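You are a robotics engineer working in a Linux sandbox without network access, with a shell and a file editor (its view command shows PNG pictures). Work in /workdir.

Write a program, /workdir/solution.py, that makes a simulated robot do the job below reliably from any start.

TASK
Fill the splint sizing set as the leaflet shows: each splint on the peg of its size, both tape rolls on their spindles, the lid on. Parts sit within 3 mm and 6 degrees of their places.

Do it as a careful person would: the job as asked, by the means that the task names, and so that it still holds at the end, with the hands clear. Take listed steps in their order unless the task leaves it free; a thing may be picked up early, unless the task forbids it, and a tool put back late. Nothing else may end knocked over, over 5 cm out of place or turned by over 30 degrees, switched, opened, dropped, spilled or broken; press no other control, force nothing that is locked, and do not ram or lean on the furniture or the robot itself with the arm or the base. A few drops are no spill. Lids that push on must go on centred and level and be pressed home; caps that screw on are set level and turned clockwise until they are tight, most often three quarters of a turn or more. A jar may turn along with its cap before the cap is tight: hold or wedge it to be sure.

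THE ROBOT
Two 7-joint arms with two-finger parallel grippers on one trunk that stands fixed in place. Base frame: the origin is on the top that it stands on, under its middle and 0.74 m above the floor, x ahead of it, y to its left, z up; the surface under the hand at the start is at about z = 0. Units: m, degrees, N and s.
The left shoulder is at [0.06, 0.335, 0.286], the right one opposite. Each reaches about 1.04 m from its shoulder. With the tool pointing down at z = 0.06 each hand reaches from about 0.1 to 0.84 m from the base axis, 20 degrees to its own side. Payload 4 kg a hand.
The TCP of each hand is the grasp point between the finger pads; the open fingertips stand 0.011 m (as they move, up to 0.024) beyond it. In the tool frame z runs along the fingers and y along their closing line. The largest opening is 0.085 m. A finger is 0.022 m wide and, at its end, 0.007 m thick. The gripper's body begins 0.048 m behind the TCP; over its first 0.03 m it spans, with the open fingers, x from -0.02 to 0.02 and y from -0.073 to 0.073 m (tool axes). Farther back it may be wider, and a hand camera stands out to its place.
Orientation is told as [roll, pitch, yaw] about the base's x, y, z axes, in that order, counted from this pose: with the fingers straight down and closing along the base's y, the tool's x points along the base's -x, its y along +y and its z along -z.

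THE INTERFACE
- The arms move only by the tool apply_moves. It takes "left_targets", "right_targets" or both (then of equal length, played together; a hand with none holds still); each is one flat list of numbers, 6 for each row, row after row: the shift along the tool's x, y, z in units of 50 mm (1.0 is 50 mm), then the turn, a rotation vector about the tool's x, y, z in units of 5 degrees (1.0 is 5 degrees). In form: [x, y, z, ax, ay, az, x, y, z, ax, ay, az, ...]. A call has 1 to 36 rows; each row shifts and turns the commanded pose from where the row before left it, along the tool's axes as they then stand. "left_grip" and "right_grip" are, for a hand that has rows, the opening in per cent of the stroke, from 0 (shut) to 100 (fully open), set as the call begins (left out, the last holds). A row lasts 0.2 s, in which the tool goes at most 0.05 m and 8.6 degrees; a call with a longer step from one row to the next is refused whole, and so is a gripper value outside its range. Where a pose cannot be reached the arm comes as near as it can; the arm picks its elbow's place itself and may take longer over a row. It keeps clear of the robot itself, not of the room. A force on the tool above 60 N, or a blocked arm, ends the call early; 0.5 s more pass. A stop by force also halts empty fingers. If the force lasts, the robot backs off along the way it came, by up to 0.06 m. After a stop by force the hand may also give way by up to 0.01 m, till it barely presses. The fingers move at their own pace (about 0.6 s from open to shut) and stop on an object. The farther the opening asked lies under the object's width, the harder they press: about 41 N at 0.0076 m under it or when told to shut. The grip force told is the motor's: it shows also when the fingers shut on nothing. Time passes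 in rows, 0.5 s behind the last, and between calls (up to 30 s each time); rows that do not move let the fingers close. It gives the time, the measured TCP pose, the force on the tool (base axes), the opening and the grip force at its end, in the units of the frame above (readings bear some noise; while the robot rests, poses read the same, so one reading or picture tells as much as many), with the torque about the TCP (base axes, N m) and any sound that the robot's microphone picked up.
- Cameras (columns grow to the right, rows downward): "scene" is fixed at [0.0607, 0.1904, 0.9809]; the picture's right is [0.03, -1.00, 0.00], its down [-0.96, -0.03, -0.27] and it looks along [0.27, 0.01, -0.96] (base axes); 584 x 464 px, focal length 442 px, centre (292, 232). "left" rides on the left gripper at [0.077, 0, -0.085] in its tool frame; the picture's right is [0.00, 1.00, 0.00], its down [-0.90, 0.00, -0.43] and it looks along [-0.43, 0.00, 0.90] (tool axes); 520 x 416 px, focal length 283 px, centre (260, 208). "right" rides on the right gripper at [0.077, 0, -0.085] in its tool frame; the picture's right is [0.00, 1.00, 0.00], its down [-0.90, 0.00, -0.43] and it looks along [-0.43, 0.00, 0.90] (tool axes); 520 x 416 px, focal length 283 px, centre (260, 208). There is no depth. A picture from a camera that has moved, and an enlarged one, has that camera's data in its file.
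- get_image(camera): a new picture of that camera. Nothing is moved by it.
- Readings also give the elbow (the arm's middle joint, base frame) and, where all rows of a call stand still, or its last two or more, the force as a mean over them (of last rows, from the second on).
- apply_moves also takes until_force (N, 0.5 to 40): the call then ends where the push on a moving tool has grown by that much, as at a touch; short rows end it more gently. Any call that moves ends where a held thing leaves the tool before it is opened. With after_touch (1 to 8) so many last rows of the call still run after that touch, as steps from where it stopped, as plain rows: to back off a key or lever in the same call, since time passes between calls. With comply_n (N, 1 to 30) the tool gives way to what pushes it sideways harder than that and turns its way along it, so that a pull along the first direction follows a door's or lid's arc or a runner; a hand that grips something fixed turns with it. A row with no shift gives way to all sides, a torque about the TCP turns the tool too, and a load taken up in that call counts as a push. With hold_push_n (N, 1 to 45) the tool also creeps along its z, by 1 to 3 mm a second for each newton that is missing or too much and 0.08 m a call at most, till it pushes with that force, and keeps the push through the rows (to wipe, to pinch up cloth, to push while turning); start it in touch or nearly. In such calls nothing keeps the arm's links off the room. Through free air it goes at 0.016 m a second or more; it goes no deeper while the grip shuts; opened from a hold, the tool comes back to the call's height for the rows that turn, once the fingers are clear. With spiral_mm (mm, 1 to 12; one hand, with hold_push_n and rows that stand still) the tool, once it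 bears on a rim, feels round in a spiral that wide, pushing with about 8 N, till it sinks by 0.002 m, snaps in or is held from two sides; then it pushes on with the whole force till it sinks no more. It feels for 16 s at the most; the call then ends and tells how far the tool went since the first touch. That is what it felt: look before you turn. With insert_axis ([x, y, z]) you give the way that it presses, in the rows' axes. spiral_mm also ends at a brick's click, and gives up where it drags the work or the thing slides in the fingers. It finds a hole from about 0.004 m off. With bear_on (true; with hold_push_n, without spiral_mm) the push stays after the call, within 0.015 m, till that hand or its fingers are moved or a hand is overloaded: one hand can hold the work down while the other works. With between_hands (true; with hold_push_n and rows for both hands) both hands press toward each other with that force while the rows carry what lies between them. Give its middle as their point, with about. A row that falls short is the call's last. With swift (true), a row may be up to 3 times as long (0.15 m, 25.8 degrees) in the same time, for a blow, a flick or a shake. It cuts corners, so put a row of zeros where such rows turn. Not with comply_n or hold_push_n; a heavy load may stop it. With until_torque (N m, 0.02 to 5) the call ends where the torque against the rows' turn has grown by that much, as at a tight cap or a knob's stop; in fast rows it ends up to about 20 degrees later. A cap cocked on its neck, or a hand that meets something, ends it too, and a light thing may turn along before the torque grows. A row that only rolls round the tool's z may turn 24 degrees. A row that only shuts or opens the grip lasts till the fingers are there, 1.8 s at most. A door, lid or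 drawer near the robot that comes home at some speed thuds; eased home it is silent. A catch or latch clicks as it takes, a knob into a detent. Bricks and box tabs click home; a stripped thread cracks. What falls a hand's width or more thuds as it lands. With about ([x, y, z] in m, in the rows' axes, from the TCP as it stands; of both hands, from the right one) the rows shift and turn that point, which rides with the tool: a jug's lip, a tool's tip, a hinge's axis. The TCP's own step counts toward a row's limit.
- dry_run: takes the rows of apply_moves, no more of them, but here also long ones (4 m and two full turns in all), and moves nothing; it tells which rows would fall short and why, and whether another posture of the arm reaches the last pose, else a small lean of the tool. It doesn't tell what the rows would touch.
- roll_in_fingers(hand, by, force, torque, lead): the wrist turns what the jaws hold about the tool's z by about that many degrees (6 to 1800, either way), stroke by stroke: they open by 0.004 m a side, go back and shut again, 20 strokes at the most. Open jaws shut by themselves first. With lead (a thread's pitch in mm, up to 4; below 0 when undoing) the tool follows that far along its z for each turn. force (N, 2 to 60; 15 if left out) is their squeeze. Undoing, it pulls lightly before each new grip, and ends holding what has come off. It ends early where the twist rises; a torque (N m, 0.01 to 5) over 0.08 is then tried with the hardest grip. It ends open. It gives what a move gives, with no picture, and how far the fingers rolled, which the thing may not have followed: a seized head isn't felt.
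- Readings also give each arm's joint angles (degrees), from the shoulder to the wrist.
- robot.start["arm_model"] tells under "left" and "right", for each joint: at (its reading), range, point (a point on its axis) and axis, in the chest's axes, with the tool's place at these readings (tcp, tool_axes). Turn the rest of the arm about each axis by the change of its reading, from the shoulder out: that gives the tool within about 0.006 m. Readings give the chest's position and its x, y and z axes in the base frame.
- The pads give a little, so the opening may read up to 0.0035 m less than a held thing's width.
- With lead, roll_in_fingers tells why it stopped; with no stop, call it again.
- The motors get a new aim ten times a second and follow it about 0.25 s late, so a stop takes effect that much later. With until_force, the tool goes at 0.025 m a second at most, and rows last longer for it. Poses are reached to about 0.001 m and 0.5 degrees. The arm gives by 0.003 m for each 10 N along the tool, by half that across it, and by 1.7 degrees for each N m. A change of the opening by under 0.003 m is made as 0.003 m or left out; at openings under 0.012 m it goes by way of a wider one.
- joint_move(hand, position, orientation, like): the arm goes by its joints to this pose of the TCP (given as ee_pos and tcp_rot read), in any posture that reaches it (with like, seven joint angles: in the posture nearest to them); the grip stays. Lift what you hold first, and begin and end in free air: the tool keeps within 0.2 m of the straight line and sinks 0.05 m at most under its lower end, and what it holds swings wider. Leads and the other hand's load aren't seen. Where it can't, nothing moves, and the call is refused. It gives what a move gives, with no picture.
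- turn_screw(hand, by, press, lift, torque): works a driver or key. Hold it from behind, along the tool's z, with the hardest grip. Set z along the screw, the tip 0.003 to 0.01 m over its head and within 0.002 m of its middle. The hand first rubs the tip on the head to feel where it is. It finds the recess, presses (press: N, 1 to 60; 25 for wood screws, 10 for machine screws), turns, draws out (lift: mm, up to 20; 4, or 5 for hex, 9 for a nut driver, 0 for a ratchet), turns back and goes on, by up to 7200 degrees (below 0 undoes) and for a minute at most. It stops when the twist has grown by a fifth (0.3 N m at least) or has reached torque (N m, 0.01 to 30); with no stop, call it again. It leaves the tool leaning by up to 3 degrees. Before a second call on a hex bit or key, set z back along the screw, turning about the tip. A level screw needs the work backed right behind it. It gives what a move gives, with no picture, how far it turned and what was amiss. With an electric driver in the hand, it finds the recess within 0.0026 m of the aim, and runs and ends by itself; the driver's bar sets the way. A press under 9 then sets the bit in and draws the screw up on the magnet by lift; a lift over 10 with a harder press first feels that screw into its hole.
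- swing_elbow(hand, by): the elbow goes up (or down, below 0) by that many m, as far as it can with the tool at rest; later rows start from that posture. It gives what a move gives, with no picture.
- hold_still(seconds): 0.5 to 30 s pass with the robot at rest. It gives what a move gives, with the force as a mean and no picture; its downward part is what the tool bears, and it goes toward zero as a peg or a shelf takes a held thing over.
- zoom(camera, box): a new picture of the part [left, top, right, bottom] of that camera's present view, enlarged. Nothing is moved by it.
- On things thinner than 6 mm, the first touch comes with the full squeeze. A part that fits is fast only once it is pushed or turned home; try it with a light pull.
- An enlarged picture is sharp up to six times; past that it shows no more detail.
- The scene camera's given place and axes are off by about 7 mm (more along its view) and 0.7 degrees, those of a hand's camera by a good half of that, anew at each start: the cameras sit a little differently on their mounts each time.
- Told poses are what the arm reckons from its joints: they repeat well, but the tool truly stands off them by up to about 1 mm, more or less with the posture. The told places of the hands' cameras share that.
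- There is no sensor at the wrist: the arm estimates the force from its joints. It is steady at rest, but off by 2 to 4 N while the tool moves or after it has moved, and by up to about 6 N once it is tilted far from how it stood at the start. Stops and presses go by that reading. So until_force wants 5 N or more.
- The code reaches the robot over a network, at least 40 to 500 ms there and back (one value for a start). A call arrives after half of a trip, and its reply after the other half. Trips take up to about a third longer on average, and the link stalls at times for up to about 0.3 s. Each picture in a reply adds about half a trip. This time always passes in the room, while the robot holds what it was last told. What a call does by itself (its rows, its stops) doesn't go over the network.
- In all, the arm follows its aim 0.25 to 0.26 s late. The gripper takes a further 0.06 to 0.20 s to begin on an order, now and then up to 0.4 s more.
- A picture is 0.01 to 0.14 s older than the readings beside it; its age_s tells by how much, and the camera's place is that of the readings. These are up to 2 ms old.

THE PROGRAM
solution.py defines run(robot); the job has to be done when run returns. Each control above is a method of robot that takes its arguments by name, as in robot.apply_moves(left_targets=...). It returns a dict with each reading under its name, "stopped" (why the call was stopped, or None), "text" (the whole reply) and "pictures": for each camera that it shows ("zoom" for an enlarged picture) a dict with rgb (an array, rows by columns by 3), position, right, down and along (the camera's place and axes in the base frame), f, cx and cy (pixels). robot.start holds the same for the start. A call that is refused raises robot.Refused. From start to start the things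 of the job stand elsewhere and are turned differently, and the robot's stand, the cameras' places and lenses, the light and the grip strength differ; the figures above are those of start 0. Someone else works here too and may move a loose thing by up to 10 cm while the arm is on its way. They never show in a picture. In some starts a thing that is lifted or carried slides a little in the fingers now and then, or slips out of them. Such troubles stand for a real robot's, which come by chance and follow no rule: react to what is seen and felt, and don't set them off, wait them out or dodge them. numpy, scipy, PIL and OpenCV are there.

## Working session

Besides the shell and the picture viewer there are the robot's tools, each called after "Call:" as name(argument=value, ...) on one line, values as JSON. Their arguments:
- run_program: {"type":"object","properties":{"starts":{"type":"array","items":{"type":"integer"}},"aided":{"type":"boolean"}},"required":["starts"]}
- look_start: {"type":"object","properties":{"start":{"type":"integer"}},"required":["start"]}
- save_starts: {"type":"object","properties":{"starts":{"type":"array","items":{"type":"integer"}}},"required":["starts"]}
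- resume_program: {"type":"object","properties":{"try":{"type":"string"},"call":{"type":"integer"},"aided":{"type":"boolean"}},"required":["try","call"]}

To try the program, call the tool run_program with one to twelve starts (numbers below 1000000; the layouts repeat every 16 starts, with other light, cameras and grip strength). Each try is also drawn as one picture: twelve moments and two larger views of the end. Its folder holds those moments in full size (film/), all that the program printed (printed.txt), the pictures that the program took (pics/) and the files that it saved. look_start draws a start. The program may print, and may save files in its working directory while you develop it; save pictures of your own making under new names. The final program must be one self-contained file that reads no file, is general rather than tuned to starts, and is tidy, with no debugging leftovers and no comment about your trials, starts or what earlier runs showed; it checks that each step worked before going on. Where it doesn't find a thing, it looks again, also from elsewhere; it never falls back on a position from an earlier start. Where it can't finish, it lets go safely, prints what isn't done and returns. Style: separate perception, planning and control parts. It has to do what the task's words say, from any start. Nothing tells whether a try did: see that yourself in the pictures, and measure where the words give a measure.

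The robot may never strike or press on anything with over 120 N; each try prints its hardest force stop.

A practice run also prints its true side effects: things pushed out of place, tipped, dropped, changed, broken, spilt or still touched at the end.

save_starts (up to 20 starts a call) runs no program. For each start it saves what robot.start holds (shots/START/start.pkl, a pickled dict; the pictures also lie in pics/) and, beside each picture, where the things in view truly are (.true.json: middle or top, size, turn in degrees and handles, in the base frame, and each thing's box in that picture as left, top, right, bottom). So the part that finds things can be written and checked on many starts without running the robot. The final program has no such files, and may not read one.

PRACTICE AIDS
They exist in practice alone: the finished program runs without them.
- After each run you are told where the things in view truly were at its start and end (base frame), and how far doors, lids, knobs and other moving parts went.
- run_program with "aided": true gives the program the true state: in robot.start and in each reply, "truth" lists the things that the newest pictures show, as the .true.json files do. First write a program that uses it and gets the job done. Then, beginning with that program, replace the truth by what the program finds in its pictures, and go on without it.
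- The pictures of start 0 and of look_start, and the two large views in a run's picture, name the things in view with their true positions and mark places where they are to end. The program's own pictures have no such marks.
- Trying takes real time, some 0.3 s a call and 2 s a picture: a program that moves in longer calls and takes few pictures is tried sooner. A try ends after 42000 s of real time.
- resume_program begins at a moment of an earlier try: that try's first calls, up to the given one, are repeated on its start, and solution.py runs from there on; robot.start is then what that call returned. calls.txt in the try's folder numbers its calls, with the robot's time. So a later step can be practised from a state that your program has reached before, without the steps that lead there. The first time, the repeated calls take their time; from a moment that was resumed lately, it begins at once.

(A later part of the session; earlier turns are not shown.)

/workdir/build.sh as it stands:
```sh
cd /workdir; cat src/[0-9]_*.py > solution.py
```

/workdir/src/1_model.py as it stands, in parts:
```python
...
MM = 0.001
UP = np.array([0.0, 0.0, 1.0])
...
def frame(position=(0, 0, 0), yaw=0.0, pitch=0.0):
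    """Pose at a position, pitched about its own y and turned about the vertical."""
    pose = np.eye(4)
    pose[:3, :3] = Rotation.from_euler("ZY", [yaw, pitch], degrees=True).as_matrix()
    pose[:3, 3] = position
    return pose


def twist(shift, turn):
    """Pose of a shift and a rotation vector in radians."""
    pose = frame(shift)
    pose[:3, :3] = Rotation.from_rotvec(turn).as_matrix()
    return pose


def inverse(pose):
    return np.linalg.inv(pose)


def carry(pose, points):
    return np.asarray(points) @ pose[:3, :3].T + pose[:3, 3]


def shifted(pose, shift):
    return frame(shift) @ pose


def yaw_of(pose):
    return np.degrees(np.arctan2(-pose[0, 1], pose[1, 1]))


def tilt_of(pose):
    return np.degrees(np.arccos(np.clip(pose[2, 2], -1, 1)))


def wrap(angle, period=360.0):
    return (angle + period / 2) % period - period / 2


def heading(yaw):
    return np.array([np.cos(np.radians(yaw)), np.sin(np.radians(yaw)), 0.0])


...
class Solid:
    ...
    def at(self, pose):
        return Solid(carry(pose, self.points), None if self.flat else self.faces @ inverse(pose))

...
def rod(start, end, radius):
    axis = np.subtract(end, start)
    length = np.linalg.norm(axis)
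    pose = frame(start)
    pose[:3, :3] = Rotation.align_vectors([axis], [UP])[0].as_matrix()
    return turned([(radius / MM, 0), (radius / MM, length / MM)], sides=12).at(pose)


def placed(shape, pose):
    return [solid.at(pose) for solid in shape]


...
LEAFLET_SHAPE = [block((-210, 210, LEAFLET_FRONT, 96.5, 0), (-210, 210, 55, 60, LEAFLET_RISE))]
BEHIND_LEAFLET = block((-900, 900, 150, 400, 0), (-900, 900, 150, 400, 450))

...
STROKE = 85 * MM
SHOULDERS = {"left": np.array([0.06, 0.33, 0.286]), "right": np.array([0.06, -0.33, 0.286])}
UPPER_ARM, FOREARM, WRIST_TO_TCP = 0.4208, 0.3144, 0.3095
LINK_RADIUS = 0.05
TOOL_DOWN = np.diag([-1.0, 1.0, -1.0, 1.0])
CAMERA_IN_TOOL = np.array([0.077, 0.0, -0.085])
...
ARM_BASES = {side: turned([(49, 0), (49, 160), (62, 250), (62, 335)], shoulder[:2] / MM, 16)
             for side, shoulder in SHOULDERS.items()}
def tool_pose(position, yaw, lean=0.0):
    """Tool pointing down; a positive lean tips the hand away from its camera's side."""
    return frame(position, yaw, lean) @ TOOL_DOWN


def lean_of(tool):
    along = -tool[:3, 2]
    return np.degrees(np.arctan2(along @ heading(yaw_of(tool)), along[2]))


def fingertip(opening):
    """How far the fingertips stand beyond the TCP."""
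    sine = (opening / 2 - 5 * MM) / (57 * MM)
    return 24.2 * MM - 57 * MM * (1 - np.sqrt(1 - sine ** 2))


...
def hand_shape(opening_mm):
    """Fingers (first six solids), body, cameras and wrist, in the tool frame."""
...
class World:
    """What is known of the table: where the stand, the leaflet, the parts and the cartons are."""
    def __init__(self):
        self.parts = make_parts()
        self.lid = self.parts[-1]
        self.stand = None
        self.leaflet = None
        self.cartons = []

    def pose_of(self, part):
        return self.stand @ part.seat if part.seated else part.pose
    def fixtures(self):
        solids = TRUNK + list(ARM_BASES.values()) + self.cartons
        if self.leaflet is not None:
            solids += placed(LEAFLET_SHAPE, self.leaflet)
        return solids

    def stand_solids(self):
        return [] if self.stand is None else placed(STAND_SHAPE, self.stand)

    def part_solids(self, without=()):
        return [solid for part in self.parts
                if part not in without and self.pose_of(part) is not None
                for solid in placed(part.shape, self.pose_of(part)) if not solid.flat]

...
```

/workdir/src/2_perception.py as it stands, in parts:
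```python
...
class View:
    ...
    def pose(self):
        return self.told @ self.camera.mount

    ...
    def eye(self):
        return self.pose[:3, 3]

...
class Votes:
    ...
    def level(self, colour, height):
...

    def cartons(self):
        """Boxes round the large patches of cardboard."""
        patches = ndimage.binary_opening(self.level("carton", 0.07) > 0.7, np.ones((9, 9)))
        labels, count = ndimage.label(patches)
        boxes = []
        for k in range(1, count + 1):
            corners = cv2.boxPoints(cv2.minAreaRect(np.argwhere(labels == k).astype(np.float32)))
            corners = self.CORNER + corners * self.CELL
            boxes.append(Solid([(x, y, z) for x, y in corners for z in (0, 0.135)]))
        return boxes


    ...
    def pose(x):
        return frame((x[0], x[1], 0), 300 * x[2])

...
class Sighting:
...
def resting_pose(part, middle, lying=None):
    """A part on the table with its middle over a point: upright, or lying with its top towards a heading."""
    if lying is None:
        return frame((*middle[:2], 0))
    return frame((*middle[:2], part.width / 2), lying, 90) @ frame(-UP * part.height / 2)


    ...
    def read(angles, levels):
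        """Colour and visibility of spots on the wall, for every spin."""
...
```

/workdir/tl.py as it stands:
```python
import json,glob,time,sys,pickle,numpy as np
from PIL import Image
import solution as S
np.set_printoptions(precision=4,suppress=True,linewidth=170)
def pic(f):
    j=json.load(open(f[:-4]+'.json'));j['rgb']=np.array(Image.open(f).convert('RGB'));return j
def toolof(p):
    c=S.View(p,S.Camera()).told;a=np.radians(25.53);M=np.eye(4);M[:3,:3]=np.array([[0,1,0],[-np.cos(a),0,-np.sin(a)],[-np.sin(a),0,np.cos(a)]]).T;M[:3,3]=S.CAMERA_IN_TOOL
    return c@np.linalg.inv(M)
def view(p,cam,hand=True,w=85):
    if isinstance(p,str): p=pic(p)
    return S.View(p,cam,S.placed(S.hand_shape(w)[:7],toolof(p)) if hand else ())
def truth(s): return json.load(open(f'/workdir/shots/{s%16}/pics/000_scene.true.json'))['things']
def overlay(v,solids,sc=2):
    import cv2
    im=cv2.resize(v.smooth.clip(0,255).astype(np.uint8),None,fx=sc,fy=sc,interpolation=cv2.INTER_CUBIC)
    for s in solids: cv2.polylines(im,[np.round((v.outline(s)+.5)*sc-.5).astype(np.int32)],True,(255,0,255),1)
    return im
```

View /workdir/v/b.png

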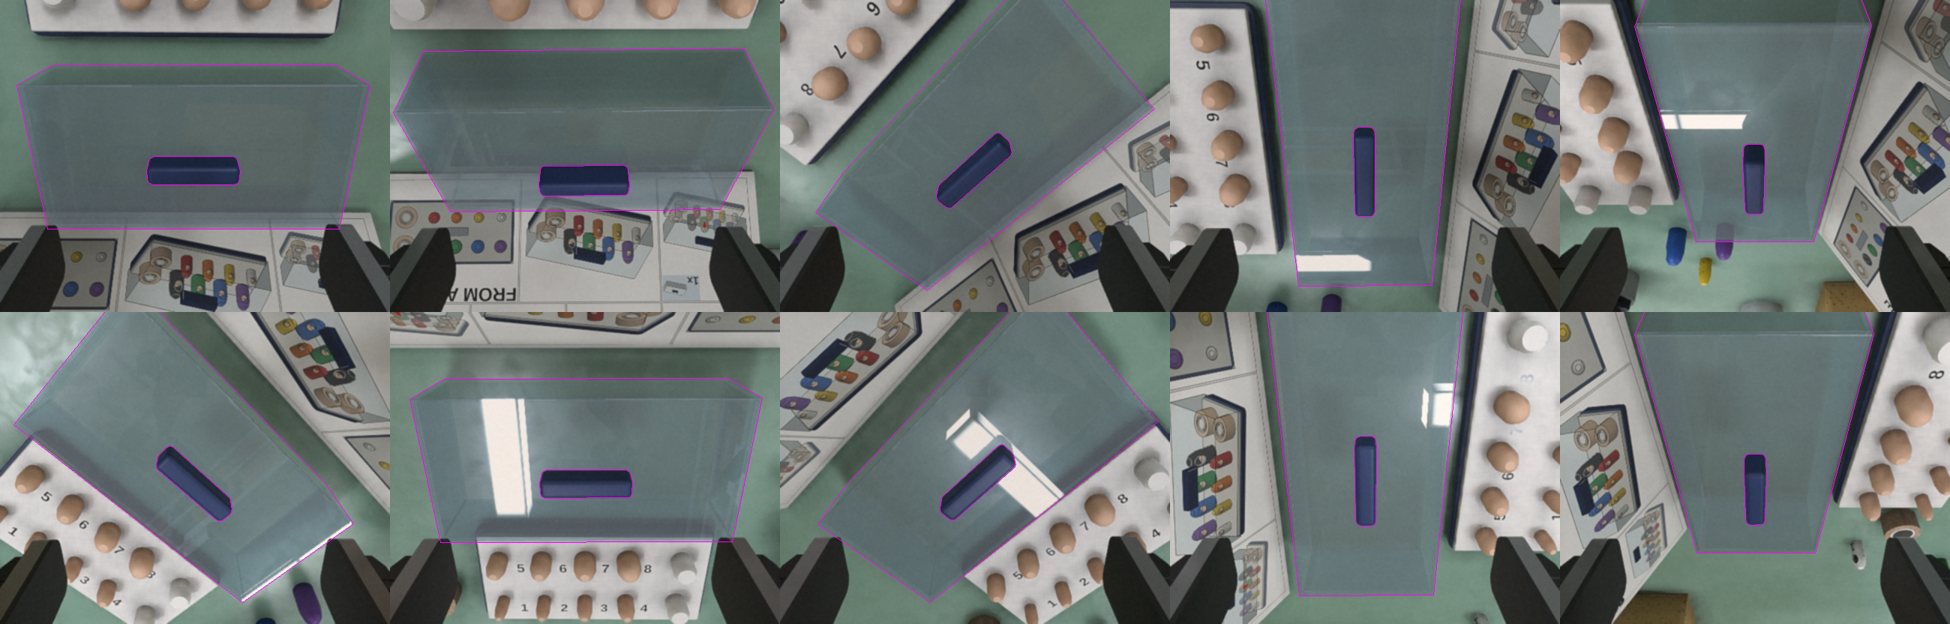

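```bash
cd /workdir; cat > src/3_planning.py <<'E'

# ======================================================================================
# PLANNING
# ======================================================================================

CRUISE = 0.1                # the hand and its load travel above everything that lies loose
PLAY = 11 * MM              # how much wider than a part the fingers open
TIP_HEIGHT = {"splint": 8 * MM, "roll": 4 * MM, "lid": 74 * MM}
SPARE = 12                  # degrees that the joints keep from their limits where the hand works
LEANS = (0, 8, -8, 16, -16, 24, -24, 32, -32, 40, -40)
CHANGE_OF_HANDS = 10        # costs are roughly seconds
SIDES = tuple(SHOULDERS)


def other_side(side):
    return SIDES[1 - SIDES.index(side)]


class Posture:
    """The elbow-up postures for some tool poses: six angles, and how far they are from their limits."""

    def __init__(self, side, tools):
        tools = np.reshape(tools, (-1, 4, 4))
        self.shoulder = SHOULDERS[side]
        self.wrist = tools[:, :3, 3] - WRIST_TO_TCP * tools[:, :3, 2]
        x, y, z = (self.wrist - self.shoulder).T
        cosine = (x * x + y * y + z * z - UPPER_ARM ** 2 - FOREARM ** 2) / (2 * UPPER_ARM * FOREARM)
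        bend, swing = np.arccos(cosine.clip(-1, 1)), np.arctan2(y, x)
        stoop = np.arctan2(np.hypot(x, y), z) - np.arctan2(FOREARM * np.sin(bend), UPPER_ARM + FOREARM * np.cos(bend))
        self.elbow = self.shoulder + UPPER_ARM * Rotation.from_euler("ZY", np.c_[swing, stoop]).apply(UP)
        forearm = Rotation.from_euler("ZY", np.c_[swing, stoop + bend])
        hand = (forearm.inv() * Rotation.from_matrix(tools[:, :3, :3] * (-1, -1, 1))).as_euler("ZYZ")
        self.angles = np.degrees(np.c_[swing, stoop, bend, hand])
        swing, stoop, bend, twirl, nod, roll = self.angles.T
        self.reach = np.min([175 - np.abs(swing), 120 - np.abs(stoop), 3 * (145 - bend), bend - 15,
                             130 - np.abs(twirl), 2 * (117 - nod), nod - 8], axis=0)
        self.spare = np.minimum(self.reach, 168 - np.abs(roll))

    def link_points(self):
        shares = np.linspace(0, 1, 8)[:, None, None]
        upper = self.shoulder + (0.3 + 0.7 * shares) * (self.elbow - self.shoulder)
        return np.concatenate([upper, self.elbow + shares * (self.wrist - self.elbow)]).swapaxes(0, 1)


def tools_at(side, angles):
    """The tool poses that rows of posture angles give."""
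    swing, stoop, bend = np.radians(angles[:, :3]).T
    upper, forearm = (Rotation.from_euler("ZY", np.c_[swing, a]) for a in (stoop, stoop + bend))
    tools = np.tile(np.eye(4), (len(angles), 1, 1))
    tools[:, :3, :3] = (forearm * Rotation.from_euler("ZYZ", angles[:, 3:], degrees=True)).as_matrix() * (-1, -1, 1)
    tools[:, :3, 3] = (SHOULDERS[side] + UPPER_ARM * upper.apply(UP) + FOREARM * forearm.apply(UP)
                       + WRIST_TO_TCP * tools[:, :3, 2])
    return tools


def arm_solids(side, tool, elbow, opening):
    wrist = carry(tool, -WRIST_TO_TCP * UP)
    return placed(hand_shape(round(opening / MM)), tool) + [
        rod(elbow, wrist, LINK_RADIUS), rod(SHOULDERS[side], elbow, LINK_RADIUS)]


def surface_points(solids, spacing):
    """Points spread over the surfaces of solids."""
    points = []
    for solid in (solid for solid in solids if not solid.flat):
        for corners in solid.points[ConvexHull(solid.points).simplices]:
            n = int(np.linalg.norm(corners - np.roll(corners, 1, 0), axis=1).max() / spacing) + 1
            points.append(np.array([(i, j, n - i - j) for i in range(n + 1) for j in range(n + 1 - i)]) @ corners / n)
    points = np.concatenate(points)
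    thinned = points[np.unique(np.round(points / spacing), axis=0, return_index=True)[1]]
    return np.concatenate([thinned] + [solid.points for solid in solids if len(solid.points) < 20])


@lru_cache(maxsize=None)
def hand_points(opening_mm):
    shape = hand_shape(opening_mm)
    return np.concatenate([surface_points(shape[0:2] + shape[3:5], 5 * MM),
                           surface_points(shape[2:3] + shape[5:], 16 * MM)])


def body_points(opening, part=None, hold=None):
    """Points of the hand, and of what it holds, in the tool frame."""
    points = hand_points(round(opening / MM))
    if part is None:
        return points
    return np.concatenate([points, carry(hold, surface_points(part.shape[:1], 12 * MM))])


def lowest(tools, points):
    tools = np.asarray(tools)
    return (tools[..., 2, :3] @ points.T).min(-1) + tools[..., 2, 3]


def lifted(tool, points, height=CRUISE):
    """The tool raised straight up until its lowest point is at a height."""
    return shifted(tool, UP * max(0.0, height - lowest(tool, points)))


def drawn_back(tool, points):
    """The tool drawn back along its own axis to where it travels and its camera has a good view."""
    return tool @ frame(-UP * max(0.085, (CRUISE - lowest(tool, points)) / -tool[2, 2]))


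def step_sizes(tools):
    """Shift and turn from each pose to the next."""
    turns = Rotation.from_matrix(tools[:-1, :3, :3].swapaxes(1, 2) @ tools[1:, :3, :3]).magnitude()
    return np.linalg.norm(np.diff(tools[:, :3, 3], axis=0), axis=1), np.degrees(turns)


def line(start, goal, step=0.035):
    """Poses after `start` on a straight line to `goal`."""
    (length,), (angle,) = step_sizes(np.array([start, goal]))
    count = int(max(length / step, angle / 7)) + 1
    turn = Rotation.from_matrix(goal[:3, :3] @ start[:3, :3].T).as_rotvec()
    return [shifted(twist(start[:3, 3], share * turn) @ shifted(start, -start[:3, 3]), share * (goal - start)[:3, 3])
            for share in np.arange(1, count + 1) / count]


def arc(side, start, goal, roll, points, height, bulge=0.0):
    """Poses from one to another by evenly turning joints, kept above a height and bowed outwards."""
    ends = Posture(side, [start, goal]).angles
    ends[0, 5] = roll + wrap(ends[0, 5] - roll)
    lows = lowest([start, goal], points)

    def sample(count):
        shares = np.linspace(0, 1, count + 1)
        angles = ends[0] + shares[:, None] * (ends[1] - ends[0])
        tools = tools_at(side, angles)
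        outward = np.c_[np.cos(np.radians(angles[:, 0])), np.sin(np.radians(angles[:, 0]))]
        tools[:, :2, 3] += bulge * np.sin(np.pi * shares)[:, None] * outward
        tools[:, 2, 3] += np.maximum(lows[0] + shares * (lows[1] - lows[0]), height) - lowest(tools, points)
        return tools

    lengths, angles = step_sizes(sample(40))
    middle = sample(int(40 * max(lengths.max() / 0.04, angles.max() / 8)) + 1)
    rise = line(start, middle[0]) if height > lows[0] + MM else []
    sink = line(middle[-1], goal) if height > lows[1] + MM else [goal]
    return rise + list(middle[1:]) + sink


def grasp_pose(part, pose, yaw, lean):
    """Tool pose that has the pads on a part's wall and the fingertips clear of what it rests on."""
    behind_tip = 12 * MM
    corner = behind_tip * np.cos(np.radians(lean)) + 11 * MM * abs(np.sin(np.radians(lean)))
    if tilt_of(pose) < 20:
        point = carry(pose, UP * (TIP_HEIGHT[part.kind] + corner))
    else:
        point = carry(pose, UP * max(4 * MM + corner, 0.4 * part.height))
        point[2] += max(0.0, 2.5 * MM + corner - part.width / 2)
    return tool_pose(point, yaw, lean) @ frame(UP * (behind_tip - fingertip(part.width)))


def aimed(target, distance, yaw, lean):
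    """Tool pose whose camera has a target a little above the middle of its picture."""
    sight = np.array([-np.sin(np.radians(21)), 0, np.cos(np.radians(21))])
    return tool_pose(target, yaw, lean) @ frame(-CAMERA_IN_TOOL - distance * sight)


class Obstacles:
    """What one arm has to keep clear of, each thing with a margin for how well its place is known."""

    def __init__(self, world, side, other_arm, without=()):
        self.side = side
        wall = [] if world.leaflet is None else [BEHIND_LEAFLET.at(world.leaflet)]
        self.tall = [solid for solid in world.fixtures() + wall + other_arm if solid is not ARM_BASES[side]]
        seated = [part for part in world.parts if part.seated]
        loose = [part for part in world.parts if not part.seated]
        groups = [(world.fixtures() + wall, 10 * MM), (other_arm, 25 * MM),
                  (world.part_solids(seated + list(without)), 3 * MM),
                  (world.stand_solids() + world.part_solids(loose + list(without)), 0.5 * MM)]
        self.solids = [(solid, margin) for solids, margin in groups for solid in solids]

    def gaps(self, tools, points):
        """For each tool pose, how much room the points and the arm's links have beyond the margins."""
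        tools = np.reshape(tools, (-1, 4, 4))
        cloud = points @ tools[:, :3, :3].swapaxes(1, 2) + tools[:, None, :3, 3]
        low, high = cloud.min((0, 1)) - 0.05, cloud.max((0, 1)) + 0.05
        gaps = cloud[..., 2].min(1) + 3 * MM
        for solid, margin in self.solids:
            if (solid.points.min(0) < high).all() and (solid.points.max(0) > low).all():
                gaps = np.minimum(gaps, solid.distance(cloud, margin + 0.02).min(1) - margin)
        links = Posture(self.side, tools).link_points()
        for solid in self.tall:
            gaps = np.minimum(gaps, solid.distance(links, 0.1).min(1) - LINK_RADIUS - 15 * MM)
        return gaps

    def access(self, tool, points):
        """Least room at a pose, straight above it and back along its axis; negative if out of reach."""
        ends = (lifted(tool, points, CRUISE + 0.02), drawn_back(tool, points))
        if Posture(self.side, [tool, *ends]).spare.min() < SPARE:
            return -1.0
        gap = self.gaps(tool, points)[0]
        if gap < 0:
            return gap
        sweep = [shifted(tool, share * (end - tool)[:3, 3]) for end in ends for share in (0.12, 0.3, 0.6, 1)]
        return min(gap, self.gaps(sweep, points).min())

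    def hide(self, eye, target):
        sight = target + np.linspace(0.03, 0.9, 50)[:, None] * (eye - target)
        return any(solid.distance(sight).min() < 8 * MM for solid, _ in self.solids)


@dataclass
class Transfer:
    """Which hand takes a part how, and where to. `spin` turns the part on its seat; None is no seat."""
    side: str
    grasp: np.ndarray
    goal: np.ndarray
    spin: float = None


class Planner:
    """Chooses viewpoints, grasps and paths for one arm at a time, while the other is parked."""

    def __init__(self, world):
        self.world = world
        self.parking = {}
        self.refused = []

    def obstacles(self, side, without=(), other_arm=None):
        if other_arm is None:
            other, tool = other_side(side), self.parking[other_side(side)]
            other_arm = arm_solids(other, tool, Posture(other, tool).elbow[0], STROKE)
        return Obstacles(self.world, side, other_arm, without)

    def allowed(self, side, tool):
        """False near a pose that the arm has failed to reach."""
        steps = (step_sizes(np.array([tool, pose])) for refused, pose in self.refused if refused == side)
        return not any(length < 0.04 and angle < 12 for length, angle in steps)

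    def choose_parking(self):
        """For each arm a pose high by its own shoulder and as far as may be from the work."""
        work = np.array([pose[:2, 3] for pose in [self.world.stand] + [part.pose for part in self.world.parts]
                         if pose is not None] + [(0, 0)])
        for side, shoulder in SHOULDERS.items():
            tools = [tool_pose(shoulder + 0.3 * heading(swing) + 0.11 * UP, swing + 180) for swing in range(-110, 111, 10)]
            gaps = Obstacles(self.world, side, []).gaps(tools, body_points(STROKE))
            distances = np.array([np.linalg.norm(work - tool[:2, 3], axis=1).min() for tool in tools])
            self.parking[side] = tools[np.argmax(np.minimum(distances, 0.4) + 20 * np.minimum(gaps, 0.019))]

    def route(self, obstacles, start, goal, roll, points):
        """The lowest clear path between two poses, or None."""
        side = obstacles.side
        need = min(8 * MM, obstacles.gaps([start, goal], points).min() - MM)
        reach = min(3, Posture(side, [start, goal]).reach.min() - 1)
        for height, bulge in itertools.product((CRUISE, 0.15, 0.22, 0.3, 0.38), (0, 0.07, -0.07, 0.15, -0.15)):
            tools = arc(side, start, goal, roll, points, height, bulge)
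            if Posture(side, tools).reach.min() >= reach and obstacles.gaps(tools, points).min() >= need:
                return tools
        return None

    @staticmethod
    def effort(side, start, goals):
        """Rough seconds from a pose to each of some others."""
        return np.abs(Posture(side, goals).angles - Posture(side, start).angles).max(1) / 40

    def viewpoints(self, target, distance, starts, active, seen_from=(), subject=None):
        """Yields (side, tool) that show a target, the handiest first, from other sides than `seen_from`."""
        options = []
        grid = list(itertools.product(range(0, 360, 15), (6, 18, 30, -6, -18, -30), (0, 0.06, 0.13)))
        tools = np.array([aimed(target, distance + farther, yaw, lean) for yaw, lean, farther in grid])
        sights = carry_each(tools, CAMERA_IN_TOOL) - target
        costs = np.array([abs(lean - 8) * (0.15 if lean > 0 else 0.35) + 45 * farther for _, lean, farther in grid])
        for earlier in seen_from:
            angle = np.abs(wrap(np.degrees(np.arctan2(sights[:, 1], sights[:, 0])) - earlier))
            costs += 0.4 * np.maximum(0, 110 - angle)
        for side, start in starts.items():
            total = costs + self.effort(side, start, tools) + CHANGE_OF_HANDS * (side != active)
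            options += [(total[k], side, k) for k in np.flatnonzero(Posture(side, tools).spare >= SPARE)]
        obstacles = {side: self.obstacles(side) for side in starts}
        blockers = self.obstacles(active, [subject])
        points = body_points(STROKE)
        for _, side, k in sorted(options):
            if (lowest(tools[k], points) >= CRUISE and self.allowed(side, tools[k])
                    and obstacles[side].gaps(tools[k], points)[0] > 8 * MM
                    and (subject is None or not blockers.hide(target + sights[k], target))):
                yield side, tools[k]

    def transfer(self, part, starts, active):
        """Takes a part to its seat if one grasp will do, else to a free spot from where one may."""
        if part.upright:
            spins = {"splint": [0], "roll": range(0, 360, 6), "lid": [0, 180]}[part.kind]
            goals = [(self.world.stand @ part.seat @ frame(yaw=spin), spin) for spin in spins]
            direct = self.best_transfer(part, self.grasps(part, LEANS[:7], goals[0][0]), goals, starts, active)
            if direct is not None:
                return direct
        spots = self.free_spots(part)
        for lying in [False] + [True] * (not part.upright):
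            leans = LEANS if part.upright or lying else (45, -45, 53, -53, 37, -37)
            for spot in spots:
                goals = [(resting_pose(part, spot, yaw) if lying else frame(spot, yaw), None)
                         for yaw in range(0, 360, 20)]
                if lying:
                    goals = self.turned_handy(part, goals)
                relay = self.best_transfer(part, self.grasps(part, leans), goals, starts, active)
                if relay is not None:
                    return relay
        return None

    def grasps(self, part, leans, goal=None):
        """Tool poses to take a part by; with a goal, they are spaced evenly from the goal's axes."""
        if not part.upright:
            yaws = np.degrees(np.arctan2(part.pose[1, 2], part.pose[0, 2])) + np.array([0, 180])
        elif part.kind == "lid":
            yaws, leans = yaw_of(part.pose) + np.array([0, 180]), leans[:7]
        else:
            yaws = yaw_of(part.pose) + np.arange(0, 360, 6 if goal is not None else 12)
        return [(lean, grasp_pose(part, part.pose, yaw, lean)) for lean in leans for yaw in yaws]

    def turned_handy(self, part, goals):
        """Those lying poses from which an arm could stand the part up."""
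        def handy(pose):
            yaw = np.degrees(np.arctan2(pose[1, 2], pose[0, 2]))
            tools = [grasp_pose(part, pose, yaw, 45), grasp_pose(part, pose, yaw + 180, -45)]
            return any(obstacles.access(tool, points) > 3 * MM for obstacles in rooms for tool in tools)

        rooms, points = [self.obstacles(side, [part]) for side in SIDES], body_points(part.width + PLAY)
        return [goal for goal in goals if handy(goal[0])]

    def best_transfer(self, part, grasps, goals, starts, active):
        """Of all pairs of grasp and goal, the one with the most room for the least effort."""
        if not goals:
            return None
        picks = np.array([tool for _, tool in grasps])
        puts = np.array([goal for goal, _ in goals])[None] @ (inverse(part.pose) @ picks)[:, None]
        options = []
        for side, start in starts.items():
            before, after = Posture(side, picks), Posture(side, puts)
            costs = self.effort(side, start, picks) + [0.5 * abs(lean) for lean, _ in grasps]
            turning = np.abs(after.angles.reshape(len(picks), -1, 6) - before.angles[:, None]).max(2) / 40
            spare = np.minimum(after.spare.reshape(len(picks), -1), before.spare[:, None])
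            costs = costs[:, None] + turning + CHANGE_OF_HANDS * (side != active) + 0.2 * np.maximum(0, 25 - spare)
            feasible = (spare >= SPARE) & (puts[..., 2, 2] < -0.5)
            options += [(costs[i, j], side, i, j) for i, j in np.argwhere(feasible)]
        obstacles = {side: self.obstacles(side, [part]) for side in starts}
        points, known = body_points(part.width + PLAY), {}

        def room(side, tool):
            key = side, tuple(np.round(tool[:3].ravel(), 3))
            if key not in known:
                known[key] = obstacles[side].access(tool, points) if self.allowed(side, tool) else -1.0
            return known[key]

        best, least = None, np.inf
        for cost, side, i, j in sorted(options):
            if cost >= least:
                break
            if (first := room(side, picks[i])) > 0 and (second := room(side, puts[i, j])) > 0:
                cost += sum(14 * max(0, 1 - gap / (5 * MM)) for gap in (first, second))
                if cost < least:
                    best, least = Transfer(side, picks[i], *goals[j]), cost
        return best

    def free_spots(self, part, count=6):
        """Bare places on the table, well within reach of an arm that also reaches the part's seat."""
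        spots, seat = self.world.bare, carry(self.world.stand, part.seat[:3, 3])
        size = 0.15 if part.kind == "lid" else 0.03
        solids = self.world.solids([part]) + [BEHIND_LEAFLET.at(self.world.leaflet)] * (self.world.leaflet is not None)
        room = np.min([solid.distance(spots + 0.012 * UP, 0.3) for solid in solids], axis=0) - size
        awkward = np.min([np.abs(np.linalg.norm(spots[:, :2] - shoulder[:2], axis=1) - 0.45)
                          + 2 * max(0, abs(np.linalg.norm(seat[:2] - shoulder[:2]) - 0.48) - 0.2)
                          for shoulder in SHOULDERS.values()], axis=0)
        distance = np.linalg.norm(spots - part.middle, axis=1)
        costs = np.maximum(awkward, 0.08) + 3 * np.maximum(0, 0.09 - room) + 0.2 * distance + (distance < 0.05)
        chosen = []
        for k in np.argsort(costs):
            if len(chosen) < count and room[k] > 0.02 and all(np.linalg.norm(spots[k] - c) > 0.1 for c in chosen):
                chosen.append(spots[k])
        return chosen

E
python3 - <<'E'
s=open('/workdir/src/1_model.py').read()
s=s.replace('''def shifted(pose, shift):''','''def carry_each(poses, point):
    return poses[:, :3, :3] @ point + poses[:, :3, 3]


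def shifted(pose, shift):''')
s=s.replace('''        self.cartons = []
''','''        self.cartons = []
        self.bare = np.zeros((0, 3))
''')
s=s.replace("(-900, 900, 150, 400, 450))","(-900, 900, 150, 400, 900))")
open('/workdir/src/1_model.py','w').write(s)
s=open('/workdir/src/2_perception.py').read()
s=s.replace('''    def cartons(self):''','''    def bare_table(self):
        """Points with nothing but table round them."""
        bare = ndimage.uniform_filter(self.level("table", 0.0), 21) > 0.55
        cells = np.argwhere(bare[::6, ::6]) * 6
        return np.c_[self.CORNER + cells * self.CELL, np.zeros(len(cells))]

    def cartons(self):''')
open('/workdir/src/2_perception.py','w').write(s)
E
sh build.sh; cat > t13.py <<'E'
from tl import *
def world(s):
    w=S.World();T=truth(s);g=lambda n:[t for t in T if n in t['name']];fr=lambda t:S.frame((*t['centre'][:2],0),t['yaw'])
    allT={}
    for f in glob.glob(f'shots/{s}/pics/*.true.json'):
        for t in json.load(open(f))['things']: allT[(t['name'],tuple(t['centre']))]=t
    T=list(allT.values())
    w.stand=fr(g('stand')[0]);w.leaflet=fr(g('leaflet')[0]);w.lid.pose=fr(g(' lid')[0])
    for p in w.parts[:8]: p.pose=fr(g(p.colour)[0])
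    for p,t in zip(w.parts[8:10],g('tape')): p.pose=fr(t)
    w.bare=np.array([q for x in np.arange(-.1,.9,.03) for y in np.arange(-.6,.7,.03) if -.55<S.carry(S.inverse(w.leaflet),q:=(x,y,0))[1]<.1 and abs(S.carry(S.inverse(w.leaflet),q)[0])<.6])
    return w
if __name__=='__main__':
  for s in map(int,sys.argv[1:]):
    w=world(s);P=S.Planner(w);P.choose_parking();starts=dict(P.parking);act='left';out=f'{s} park '+str([P.parking[h][:2,3].round(2).tolist() for h in S.SIDES]);t0=time.time();tm=0
    for p in w.parts:
        out+=' | '+p.colour[:3]
        for k in range(3):
            t1=time.time();vp=next(P.viewpoints(p.middle,.24,starts,act,subject=p),None)
            if vp is None: out+=' NOVIEW'
            tr=P.transfer(p,starts,act);tm=max(tm,time.time()-t1)
            if tr is None: out+=' NONE';break
            hold=S.inverse(tr.grasp)@p.pose;put=tr.goal@S.inverse(hold);ob=P.obstacles(tr.side,[p]);pts=S.body_points(p.width+S.PLAY);ld=S.body_points(p.width,p,hold)
            a=S.drawn_back(tr.grasp,pts);r1=P.route(ob,starts[tr.side],a,S.Posture(tr.side,starts[tr.side]).angles[0,5],pts)
            r2=P.route(ob,S.lifted(tr.grasp,ld),S.lifted(put,ld),S.Posture(tr.side,tr.grasp).angles[0,5],ld)
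            out+=f" {tr.side[0].upper()}{S.lean_of(tr.grasp):.0f} g{ob.access(tr.grasp,pts)*1e3:.0f},{ob.access(put,pts)*1e3:.0f}"+(' NOROUTE1' if r1 is None else '')+(' NOROUTE2' if r2 is None else '')
            starts=dict(P.parking);act=tr.side;starts[act]=S.drawn_back(put,pts);p.pose=tr.goal
            if tr.spin is not None: p.seated=True;break
            out+=' relay'
    print(out,f'{time.time()-t0:.1f}s max {tm:.1f}',flush=True)
E
python3 t13.py 0 1 2 3 4 5 6 7 > o1.txt 2>&1 & python3 t13.py 8 9 10 11 12 13 14 15 > o2.txt 2>&1; wait; cat o1.txt o2.txt
```

```text
0 park [[-0.04, 0.61], [-0.04, -0.61]] | bla L-16 g12,6 | gre L0 g12,7 | blu R0 g11,5 NOROUTE1 | pur R8 g8,7 | red R16 g10,7 | ora R0 g12,7 | yel R-8 g12,7 | whi L0 g12,6 | tap L0 g9,6 | tap L-8 g8,6 | nav L0 g20,14 4.8s max 0.6
1 park [[-0.04, 0.61], [-0.04, -0.61]] | bla L-16 g12,5 | gre L0 g12,5 | blu L0 g12,6 | pur L0 g12,5 | red L-8 g12,7 | ora L-24 g12,6 | yel L0 g12,7 | whi L0 g12,8 | tap L0 g9,6 | tap L-16 g9,5 | nav L0 g20,14 2.7s max 0.4
2 park [[0.06, 0.63], [-0.04, -0.61]] | bla L-8 g12,8 | gre L-8 g12,7 | blu L-8 g12,8 | pur R0 g12,6 NOROUTE1 | red R24 g9,6 | ora R-8 g6,8 | yel R-24 g1,12 relay R-8 g12,7 | whi L-16 g12,8 | tap L0 g9,6 | tap L-8 g8,6 | nav L0 g20,14 4.9s max 1.1
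3 park [[0.06, 0.63], [-0.04, -0.61]] | bla L0 g6,6 NOROUTE1 | gre R0 g6,7 | blu R-24 g6,8 | pur R0 g12,6 | red R-8 g12,7 | ora L0 g5,5 NOROUTE1 | yel L0 g12,7 | whi R-16 g12,1 | tap R0 g7,6 | tap L0 g8,6 NOROUTE1 | nav L0 g20,14 8.2s max 1.2
4 park [[-0.04, 0.61], [-0.04, -0.61]] | bla L-8 g12,6 | gre L0 g12,7 | blu L-24 g12,5 | pur L-16 g12,6 | red L-16 g12,7 | ora L-8 g12,6 | yel L-8 g6,7 | whi L0 g12,7 | tap L0 g9,5 | tap L-16 g9,5 | nav L0 g20,14 2.7s max 0.5
5 park [[-0.04, 0.61], [-0.04, -0.61]] | bla L0 g12,7 | gre L0 g12,6 | blu L-8 g12,4 | pur R-16 g3,12 NOROUTE1 relay L0 g12,6 | red L-8 g12,6 | ora L0 g12,6 | yel L-8 g12,7 | whi L0 g12,7 | tap L0 g9,6 | tap L-16 g9,5 | nav L0 g20,14 4.5s max 0.9
6 park [[-0.04, 0.61], [-0.04, -0.61]] | bla L0 g6,7 | gre L0 g12,7 | blu L8 g12,8 | pur L0 g6,7 | red L8 g12,7 | ora R-8 g12,6 NOROUTE1 | yel R0 g12,6 | whi L-8 g12,5 | tap L-16 g9,5 | tap L-8 g9,6 | nav L0 g20,14 4.3s max 0.6
7 park [[-0.04, 0.61], [-0.04, -0.61]] | bla L-8 g8,7 | gre L-8 g12,7 | blu L0 g12,8 | pur R-16 g12,3 NOROUTE1 | red L-8 g12,7 | ora R0 g12,6 NOROUTE1 | yel R-16 g5,7 | whi L0 g12,7 | tap L-24 g9,5 | tap L-16 g9,5 | nav L0 g20,14 6.8s max 0.7
8 park [[0.01, 0.63], [-0.04, -0.61]] | bla L-8 g12,5 | gre L0 g10,4 | blu R0 g12,5 NOROUTE1 | pur R-8 g6,3 | red L-8 g12,7 | ora L0 g12,7 | yel L-16 g7,6 | whi L0 g12,8 | tap L0 g9,6 | tap L-8 g9,6 | nav L0 g20,14 5.2s max 1.1
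9 park [[0.01, 0.63], [-0.04, -0.61]] | bla L-8 g12,7 | gre L-8 g9,7 | blu L-16 g9,7 | pur R16 g12,7 NOROUTE1 NOROUTE2 | red L-16 g12,7 | ora R-24 g5,7 NOROUTE1 | yel R0 g4,7 | whi L-24 g12,5 | tap L-8 g9,6 | tap L-16 g6,5 | nav L8 g20,16 5.2s max 0.5
10 park [[0.01, 0.63], [-0.04, -0.61]] | bla L-8 g12,8 | gre L-8 g5,5 | blu L0 g9,8 | pur L-8 g12,7 | red L-8 g12,7 | ora L-8 g12,6 | yel L-24 g6,7 | whi L0 g12,7 | tap L-16 g9,5 | tap L-16 g9,5 | nav L0 g20,14 2.3s max 0.3
11 park [[-0.04, 0.61], [-0.04, -0.61]] | bla L-16 g12,7 | gre L-8 g12,7 | blu L-8 g6,8 | pur L0 g12,7 | red L-24 g12,5 | ora L-8 g12,6 | yel L-16 g12,6 | whi L0 g12,8 | tap L-24 g9,5 | tap R-8 g9,5 NOROUTE1 | nav R0 g20,14 4.1s max 0.8
12 park [[0.06, 0.63], [0.36, -0.33]] | bla L-8 g11,7 | gre L-8 g12,7 | blu R-8 g1,5 | pur L-16 g7,7 | red L0 g12,7 | ora L8 g12,7 | yel R0 g12,7 | whi R0 g12,7 | tap R16 g9,5 | tap R-16 g9,5 | nav R0 g20,14 4.0s max 1.1
13 park [[-0.04, 0.61], [-0.04, -0.61]] | bla L0 g12,6 | gre L0 g12,7 | blu L-16 g12,7 | pur L-8 g12,5 | red L-16 g12,6 | ora R-8 g9,6 NOROUTE1 | yel R0 g4,6 | whi L0 g3,7 | tap L0 g9,6 | tap L-8 g9,6 | nav L0 g20,14 5.5s max 1.1
14 park [[-0.04, 0.61], [-0.04, -0.61]] | bla L0 g12,7 | gre L0 g7,7 | blu L0 g12,8 | pur L-24 g12,7 | red L-8 g12,7 | ora L0 g12,7 | yel L-8 g12,7 | whi L-16 g11,7 | tap L-24 g9,5 | tap L-8 g9,6 | nav L0 g20,14 2.4s max 0.6
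15 park [[-0.04, 0.61], [-0.04, -0.61]] | bla L-16 g12,7 | gre L-8 g8,5 | blu R0 g1,4 NOROUTE1 | pur L-16 g12,6 | red L8 g6,6 | ora L-16 g10,7 | yel L-16 g12,7 | whi L-8 g12,8 | tap L-8 g9,4 | tap R-24 g9,5 NOROUTE1 | nav R0 g20,14 9.4s max 2.0
```

```bash
cd /workdir; python3 - <<'E'
s=open('src/3_planning.py').read()
old=s[s.index("    def choose_parking(self):"):s.index("    @staticmethod\n    def effort")]
new='''    def choose_parking(self):
        """For each arm a folded pose that it can swing to, as far as may be from the work."""
        work = np.array([pose[:2, 3] for pose in [self.world.stand] + [part.pose for part in self.world.parts]
                         if pose is not None] + [(0, 0)])
        swings = np.arange(-100, 101, 10)
        for side, shoulder in SHOULDERS.items():
            tools = [folded(side, swing) for swing in swings]
            stretches, _ = ndimage.label(Obstacles(self.world, side, []).gaps(tools, body_points(STROKE)) > 15 * MM)
            inward = np.argmin(np.abs(swings + 50 * np.sign(shoulder[1])) + 1000 * (stretches == 0))
            distances = np.array([np.linalg.norm(work - tool[:2, 3], axis=1).min() for tool in tools])
            merits = np.minimum(distances, 0.35) - np.abs(swings) / 5000 + (stretches == stretches[inward])
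            self.parking[side] = tools[np.argmax(merits)]

    def route(self, obstacles, start, goal, roll, points):
        """The lowest clear path between two poses, if need be with the arm folded on the way; or None."""
        first, last = (folded(obstacles.side, swing) for swing in Posture(obstacles.side, [start, goal]).angles[:, 0])
        for stops in ([goal], [last, goal], [first, goal], [first, last, goal]):
            legs = [self.leg(obstacles, a, b, roll if a is start else None, points)
                    for a, b in zip([start] + stops, stops)]
            if all(legs):
                return sum(legs, [])
        return None

    @staticmethod
    def leg(obstacles, start, goal, roll, points):
        side = obstacles.side
        need = min(8 * MM, obstacles.gaps([start, goal], points).min() - MM)
        reach = min(3, Posture(side, [start, goal]).reach.min() - 1)
        for height, bulge in itertools.product((CRUISE, 0.15, 0.22, 0.3, 0.38), (0, 0.08, -0.08)):
            tools = arc(side, start, goal, roll, points, height, bulge)
            if Posture(side, tools).reach.min() >= reach and all(
                    obstacles.gaps(tools[k::4], points).min() >= need for k in range(min(4, len(tools)))):
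                return tools
        return None

'''
s=s.replace(old,new)
s=s.replace('''    ends[0, 5] = roll + wrap(ends[0, 5] - roll)
''','''    if roll is not None:
        ends[0, 5] = roll + wrap(ends[0, 5] - roll)
''')
s=s.replace('''def aimed(target''','''def folded(side, swing):
    """The tool high up by its own shoulder, its camera turned outwards."""
    return tool_pose(SHOULDERS[side] + 0.3 * heading(swing) + 0.11 * UP, swing + 180)


def aimed(target''')
s=s.replace("[0.5 * abs(lean) for lean","[0.8 * abs(lean) for lean").replace("CHANGE_OF_HANDS = 10 ","CHANGE_OF_HANDS = 8  ")
open('src/3_planning.py','w').write(s)
E
sh build.sh; python3 t13.py 0 1 2 3 4 5 6 7 > o1.txt 2>&1 & python3 t13.py 8 9 10 11 12 13 14 15 > o2.txt 2>&1; wait; cat o1.txt o2.txt; python3 - <<'E'
from t13 import *
for s in range(16):
    st=pickle.load(open(f'shots/{s}/start.pkl','rb'));w=world(s);o=f'{s}'
    for h in S.SIDES:
        T=S.frame(st[h+'_ee_pos']);T[:3,:3]=S.Rotation.from_euler('xyz',st[h+'_tcp_rot'],degrees=True).as_matrix()@S.TOOL_DOWN[:3,:3]
        P=S.Posture(h,T);o+=f" | {T[:3,3].round(2)} wall {S.carry(S.inverse(w.leaflet),T[:3,3])[1]:.2f} j7 {st[h+'_joint angles'][6]:.0f} nom {P.angles[0,5]:.0f} j3 {st[h+'_joint angles'][2]:.0f} re {P.reach[0]:.0f}"
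    print(o)
E
```

```text
0 park [[0.06, 0.63], [0.36, -0.28]] | bla L-16 g12,6 | gre L0 g12,7 | blu R0 g12,5 | pur R8 g8,7 | red R16 g10,7 | ora R0 g12,7 | yel R-8 g12,7 | whi L0 g12,8 | tap L0 g9,6 | tap R0 g9,6 | nav R0 g20,14 3.2s max 0.5
1 park [[0.06, 0.63], [0.36, -0.28]] | bla L-16 g12,5 | gre L0 g12,5 | blu L0 g12,6 | pur L0 g12,5 | red L-8 g12,7 | ora R0 g8,7 | yel R-8 g12,7 | whi L0 g12,6 | tap L0 g9,6 | tap R0 g9,6 | nav R0 g20,14 2.4s max 0.3
2 park [[0.11, 0.63], [0.36, -0.28]] | bla L-8 g12,8 | gre L-8 g12,7 | blu L-8 g12,8 | pur R0 g12,7 | red L0 g10,7 | ora L-8 g7,6 | yel R-24 g1,12 relay R-8 g12,7 | whi L-16 g12,8 | tap L0 g9,6 | tap L-8 g8,6 | nav L0 g20,14 3.2s max 1.1
3 park [[0.36, 0.28], [0.11, -0.63]] | bla L0 g6,6 | gre R0 g6,7 | blu L0 g12,5 | pur L0 g12,7 | red L0 g12,7 | ora L0 g5,5 | yel L0 g12,7 | whi R-16 g12,1 | tap R0 g7,6 | tap L0 g8,6 | nav L0 g20,14 3.9s max 1.2
4 park [[0.01, 0.63], [0.36, -0.33]] | bla L-8 g12,6 | gre L0 g12,7 | blu R0 g12,5 | pur R8 g12,7 | red R16 g12,7 | ora R0 g7,6 | yel R0 g5,6 | whi L0 g12,7 | tap L0 g9,5 | tap R0 g9,6 | nav R0 g20,14 2.4s max 0.4
5 park [[0.01, 0.63], [0.36, -0.28]] | bla L0 g12,7 | gre L0 g12,6 | blu L-8 g12,4 | pur R-16 g3,12 relay L0 g12,6 | red L-8 g12,6 | ora L0 g12,6 | yel R0 g12,6 | whi L0 g12,7 | tap L0 g9,6 | tap R0 g9,6 | nav R0 g20,14 3.3s max 0.7
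6 park [[0.01, 0.63], [0.36, -0.28]] | bla L0 g6,7 | gre L0 g12,7 | blu L8 g12,8 | pur L0 g6,7 | red L8 g12,7 | ora R-8 g12,6 | yel R0 g12,6 | whi L-8 g12,5 | tap L-16 g9,5 | tap L-8 g9,6 | nav L0 g20,14 2.7s max 0.6
7 park [[0.01, 0.63], [0.34, -0.23]] | bla L-8 g8,7 | gre L-8 g12,7 | blu L0 g12,8 | pur R-16 g12,3 | red L-8 g12,7 | ora R0 g12,6 | yel R-16 g5,7 | whi L0 g12,7 | tap R16 g9,5 | tap R0 g9,6 | nav R0 g20,14 2.7s max 0.5
8 park [[0.06, 0.63], [0.36, -0.33]] | bla L-8 g12,5 | gre L0 g10,4 | blu R0 g12,5 | pur L0 g6,6 | red L8 g12,6 | ora L0 g12,7 | yel L-16 g7,6 | whi L0 g12,8 | tap L0 g9,6 | tap L-8 g9,6 | nav L0 g20,14 3.8s max 0.6
9 park [[0.11, 0.63], [0.36, -0.28]] | bla L-8 g12,7 | gre L-8 g9,7 | blu L-16 g9,7 | pur R-16 g12,7 | red L-16 g12,7 | ora R-24 g5,7 | yel R0 g4,7 | whi L-24 g12,5 | tap L-8 g9,6 | tap R0 g9,6 | nav R0 g20,14 2.8s max 0.5
10 park [[0.06, 0.63], [0.36, -0.33]] | bla L-8 g12,7 | gre L-8 g5,5 | blu L0 g9,8 | pur L-8 g12,7 | red L-8 g12,7 | ora L-8 g12,6 | yel L-24 g6,7 | whi L0 g12,7 | tap L-16 g9,5 | tap L-16 g9,5 | nav L0 g20,14 2.6s max 0.4
11 park [[0.01, 0.63], [0.36, -0.28]] | bla L-16 g12,7 | gre L-8 g12,7 | blu L-8 g6,8 | pur L0 g12,7 | red R0 g12,7 | ora R0 g12,6 | yel R8 g12,7 | whi L0 g12,8 | tap L-24 g9,5 | tap R0 g9,4 | nav R0 g20,14 2.8s max 0.7
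12 park [[0.21, 0.59], [0.36, -0.33]] | bla L-8 g11,7 | gre L-8 g12,7 | blu R-8 g1,5 | pur L-16 g7,7 | red L0 g12,7 | ora L8 g12,7 | yel R0 g12,7 | whi R0 g12,7 | tap R16 g9,5 | tap R-16 g9,5 | nav R0 g20,14 3.6s max 1.0
13 park [[0.06, 0.63], [0.36, -0.28]] | bla L0 g12,6 | gre L0 g12,7 | blu L-16 g12,7 | pur L-8 g12,5 | red L-16 g12,6 | ora R-8 g7,8 | yel R0 g4,6 | whi L0 g3,7 | tap L0 g9,6 | tap L-8 g9,6 | nav L0 g20,14 3.7s max 0.9
14 park [[0.01, 0.63], [0.36, -0.28]] | bla L0 g12,7 | gre L0 g7,7 | blu L0 g12,8 | pur R-8 g12,7 | red L-8 g12,7 | ora L0 g12,7 | yel L-8 g12,7 | whi L-16 g11,7 | tap R8 g9,6 | tap R-8 g9,6 | nav R0 g20,14 2.3s max 0.3
15 park [[0.01, 0.63], [0.34, -0.23]] | bla L-16 g12,7 | gre L-8 g8,5 | blu R0 g1,4 | pur L-16 g12,6 | red L8 g6,6 | ora R0 g12,6 | yel R8 g12,7 | whi L-8 g12,8 | tap L-8 g9,4 | tap R-24 g9,5 | nav R0 g20,14 6.0s max 1.6
0 | [0.42 0.51 0.32] wall -0.52 j7 -143 nom -153 j3 36 re 69 | [0.37 0.04 0.34] wall -0.21 j7 132 nom -130 j3 5 re 54
1 | [0.38 0.57 0.35] wall -0.58 j7 -138 nom -144 j3 27 re 67 | [0.37 0.06 0.35] wall -0.23 j7 132 nom -129 j3 8 re 51
2 | [0.43 0.49 0.35] wall -0.48 j7 -150 nom -157 j3 28 re 67 | [0.37 0.05 0.34] wall -0.21 j7 130 nom -129 j3 0 re 53
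3 | [0.54 0.06 0.34] wall -0.02 j7 144 nom 151 j3 -20 re 38 | [ 0.5  -0.38  0.29] wall -0.36 j7 -154 nom 173 j3 53 re 67
4 | [0.44 0.46 0.26] wall -0.45 j7 -147 nom -162 j3 46 re 59 | [0.37 0.04 0.29] wall -0.21 j7 131 nom -130 j3 2 re 61
5 | [0.41 0.62 0.26] wall -0.60 j7 -136 nom -140 j3 11 re 63 | [0.37 0.04 0.27] wall -0.20 j7 131 nom -130 j3 1 re 65
6 | [0.46 0.56 0.25] wall -0.52 j7 -138 nom -151 j3 32 re 61 | [0.37 0.06 0.25] wall -0.23 j7 130 nom -129 j3 2 re 64
7 | [0.39 0.53 0.3 ] wall -0.51 j7 -141 nom -149 j3 33 re 66 | [0.38 0.02 0.27] wall -0.15 j7 132 nom -132 j3 -1 re 64
8 | [0.41 0.42 0.35] wall -0.45 j7 -159 nom -166 j3 44 re 72 | [0.38 0.02 0.29] wall -0.20 j7 132 nom -132 j3 -1 re 66
9 | [0.42 0.62 0.29] wall -0.58 j7 -139 nom -141 j3 5 re 67 | [0.37 0.04 0.32] wall -0.20 j7 131 nom -130 j3 0 re 58
10 | [0.47 0.49 0.28] wall -0.45 j7 -143 nom -158 j3 41 re 65 | [0.37 0.04 0.32] wall -0.21 j7 132 nom -130 j3 4 re 59
11 | [0.45 0.6  0.3 ] wall -0.55 j7 -135 nom -145 j3 28 re 63 | [0.38 0.02 0.35] wall -0.19 j7 132 nom -132 j3 0 re 57
12 | [0.36 0.29 0.35] wall -0.58 j7 123 nom 172 j3 63 re 72 | [ 0.38 -0.03  0.3 ] wall -0.26 j7 135 nom -137 j3 -6 re 67
13 | [0.43 0.52 0.28] wall -0.50 j7 -140 nom -153 j3 39 re 63 | [0.38 0.01 0.27] wall -0.19 j7 132 nom -133 j3 -1 re 65
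14 | [0.46 0.43 0.25] wall -0.41 j7 -151 nom -167 j3 42 re 57 | [0.38 0.   0.3 ] wall -0.18 j7 133 nom -133 j3 -1 re 67
15 | [0.48 0.53 0.27] wall -0.43 j7 -139 nom -154 j3 38 re 64 | [0.37 0.06 0.28] wall -0.17 j7 129 nom -129 j3 0 re 61
```

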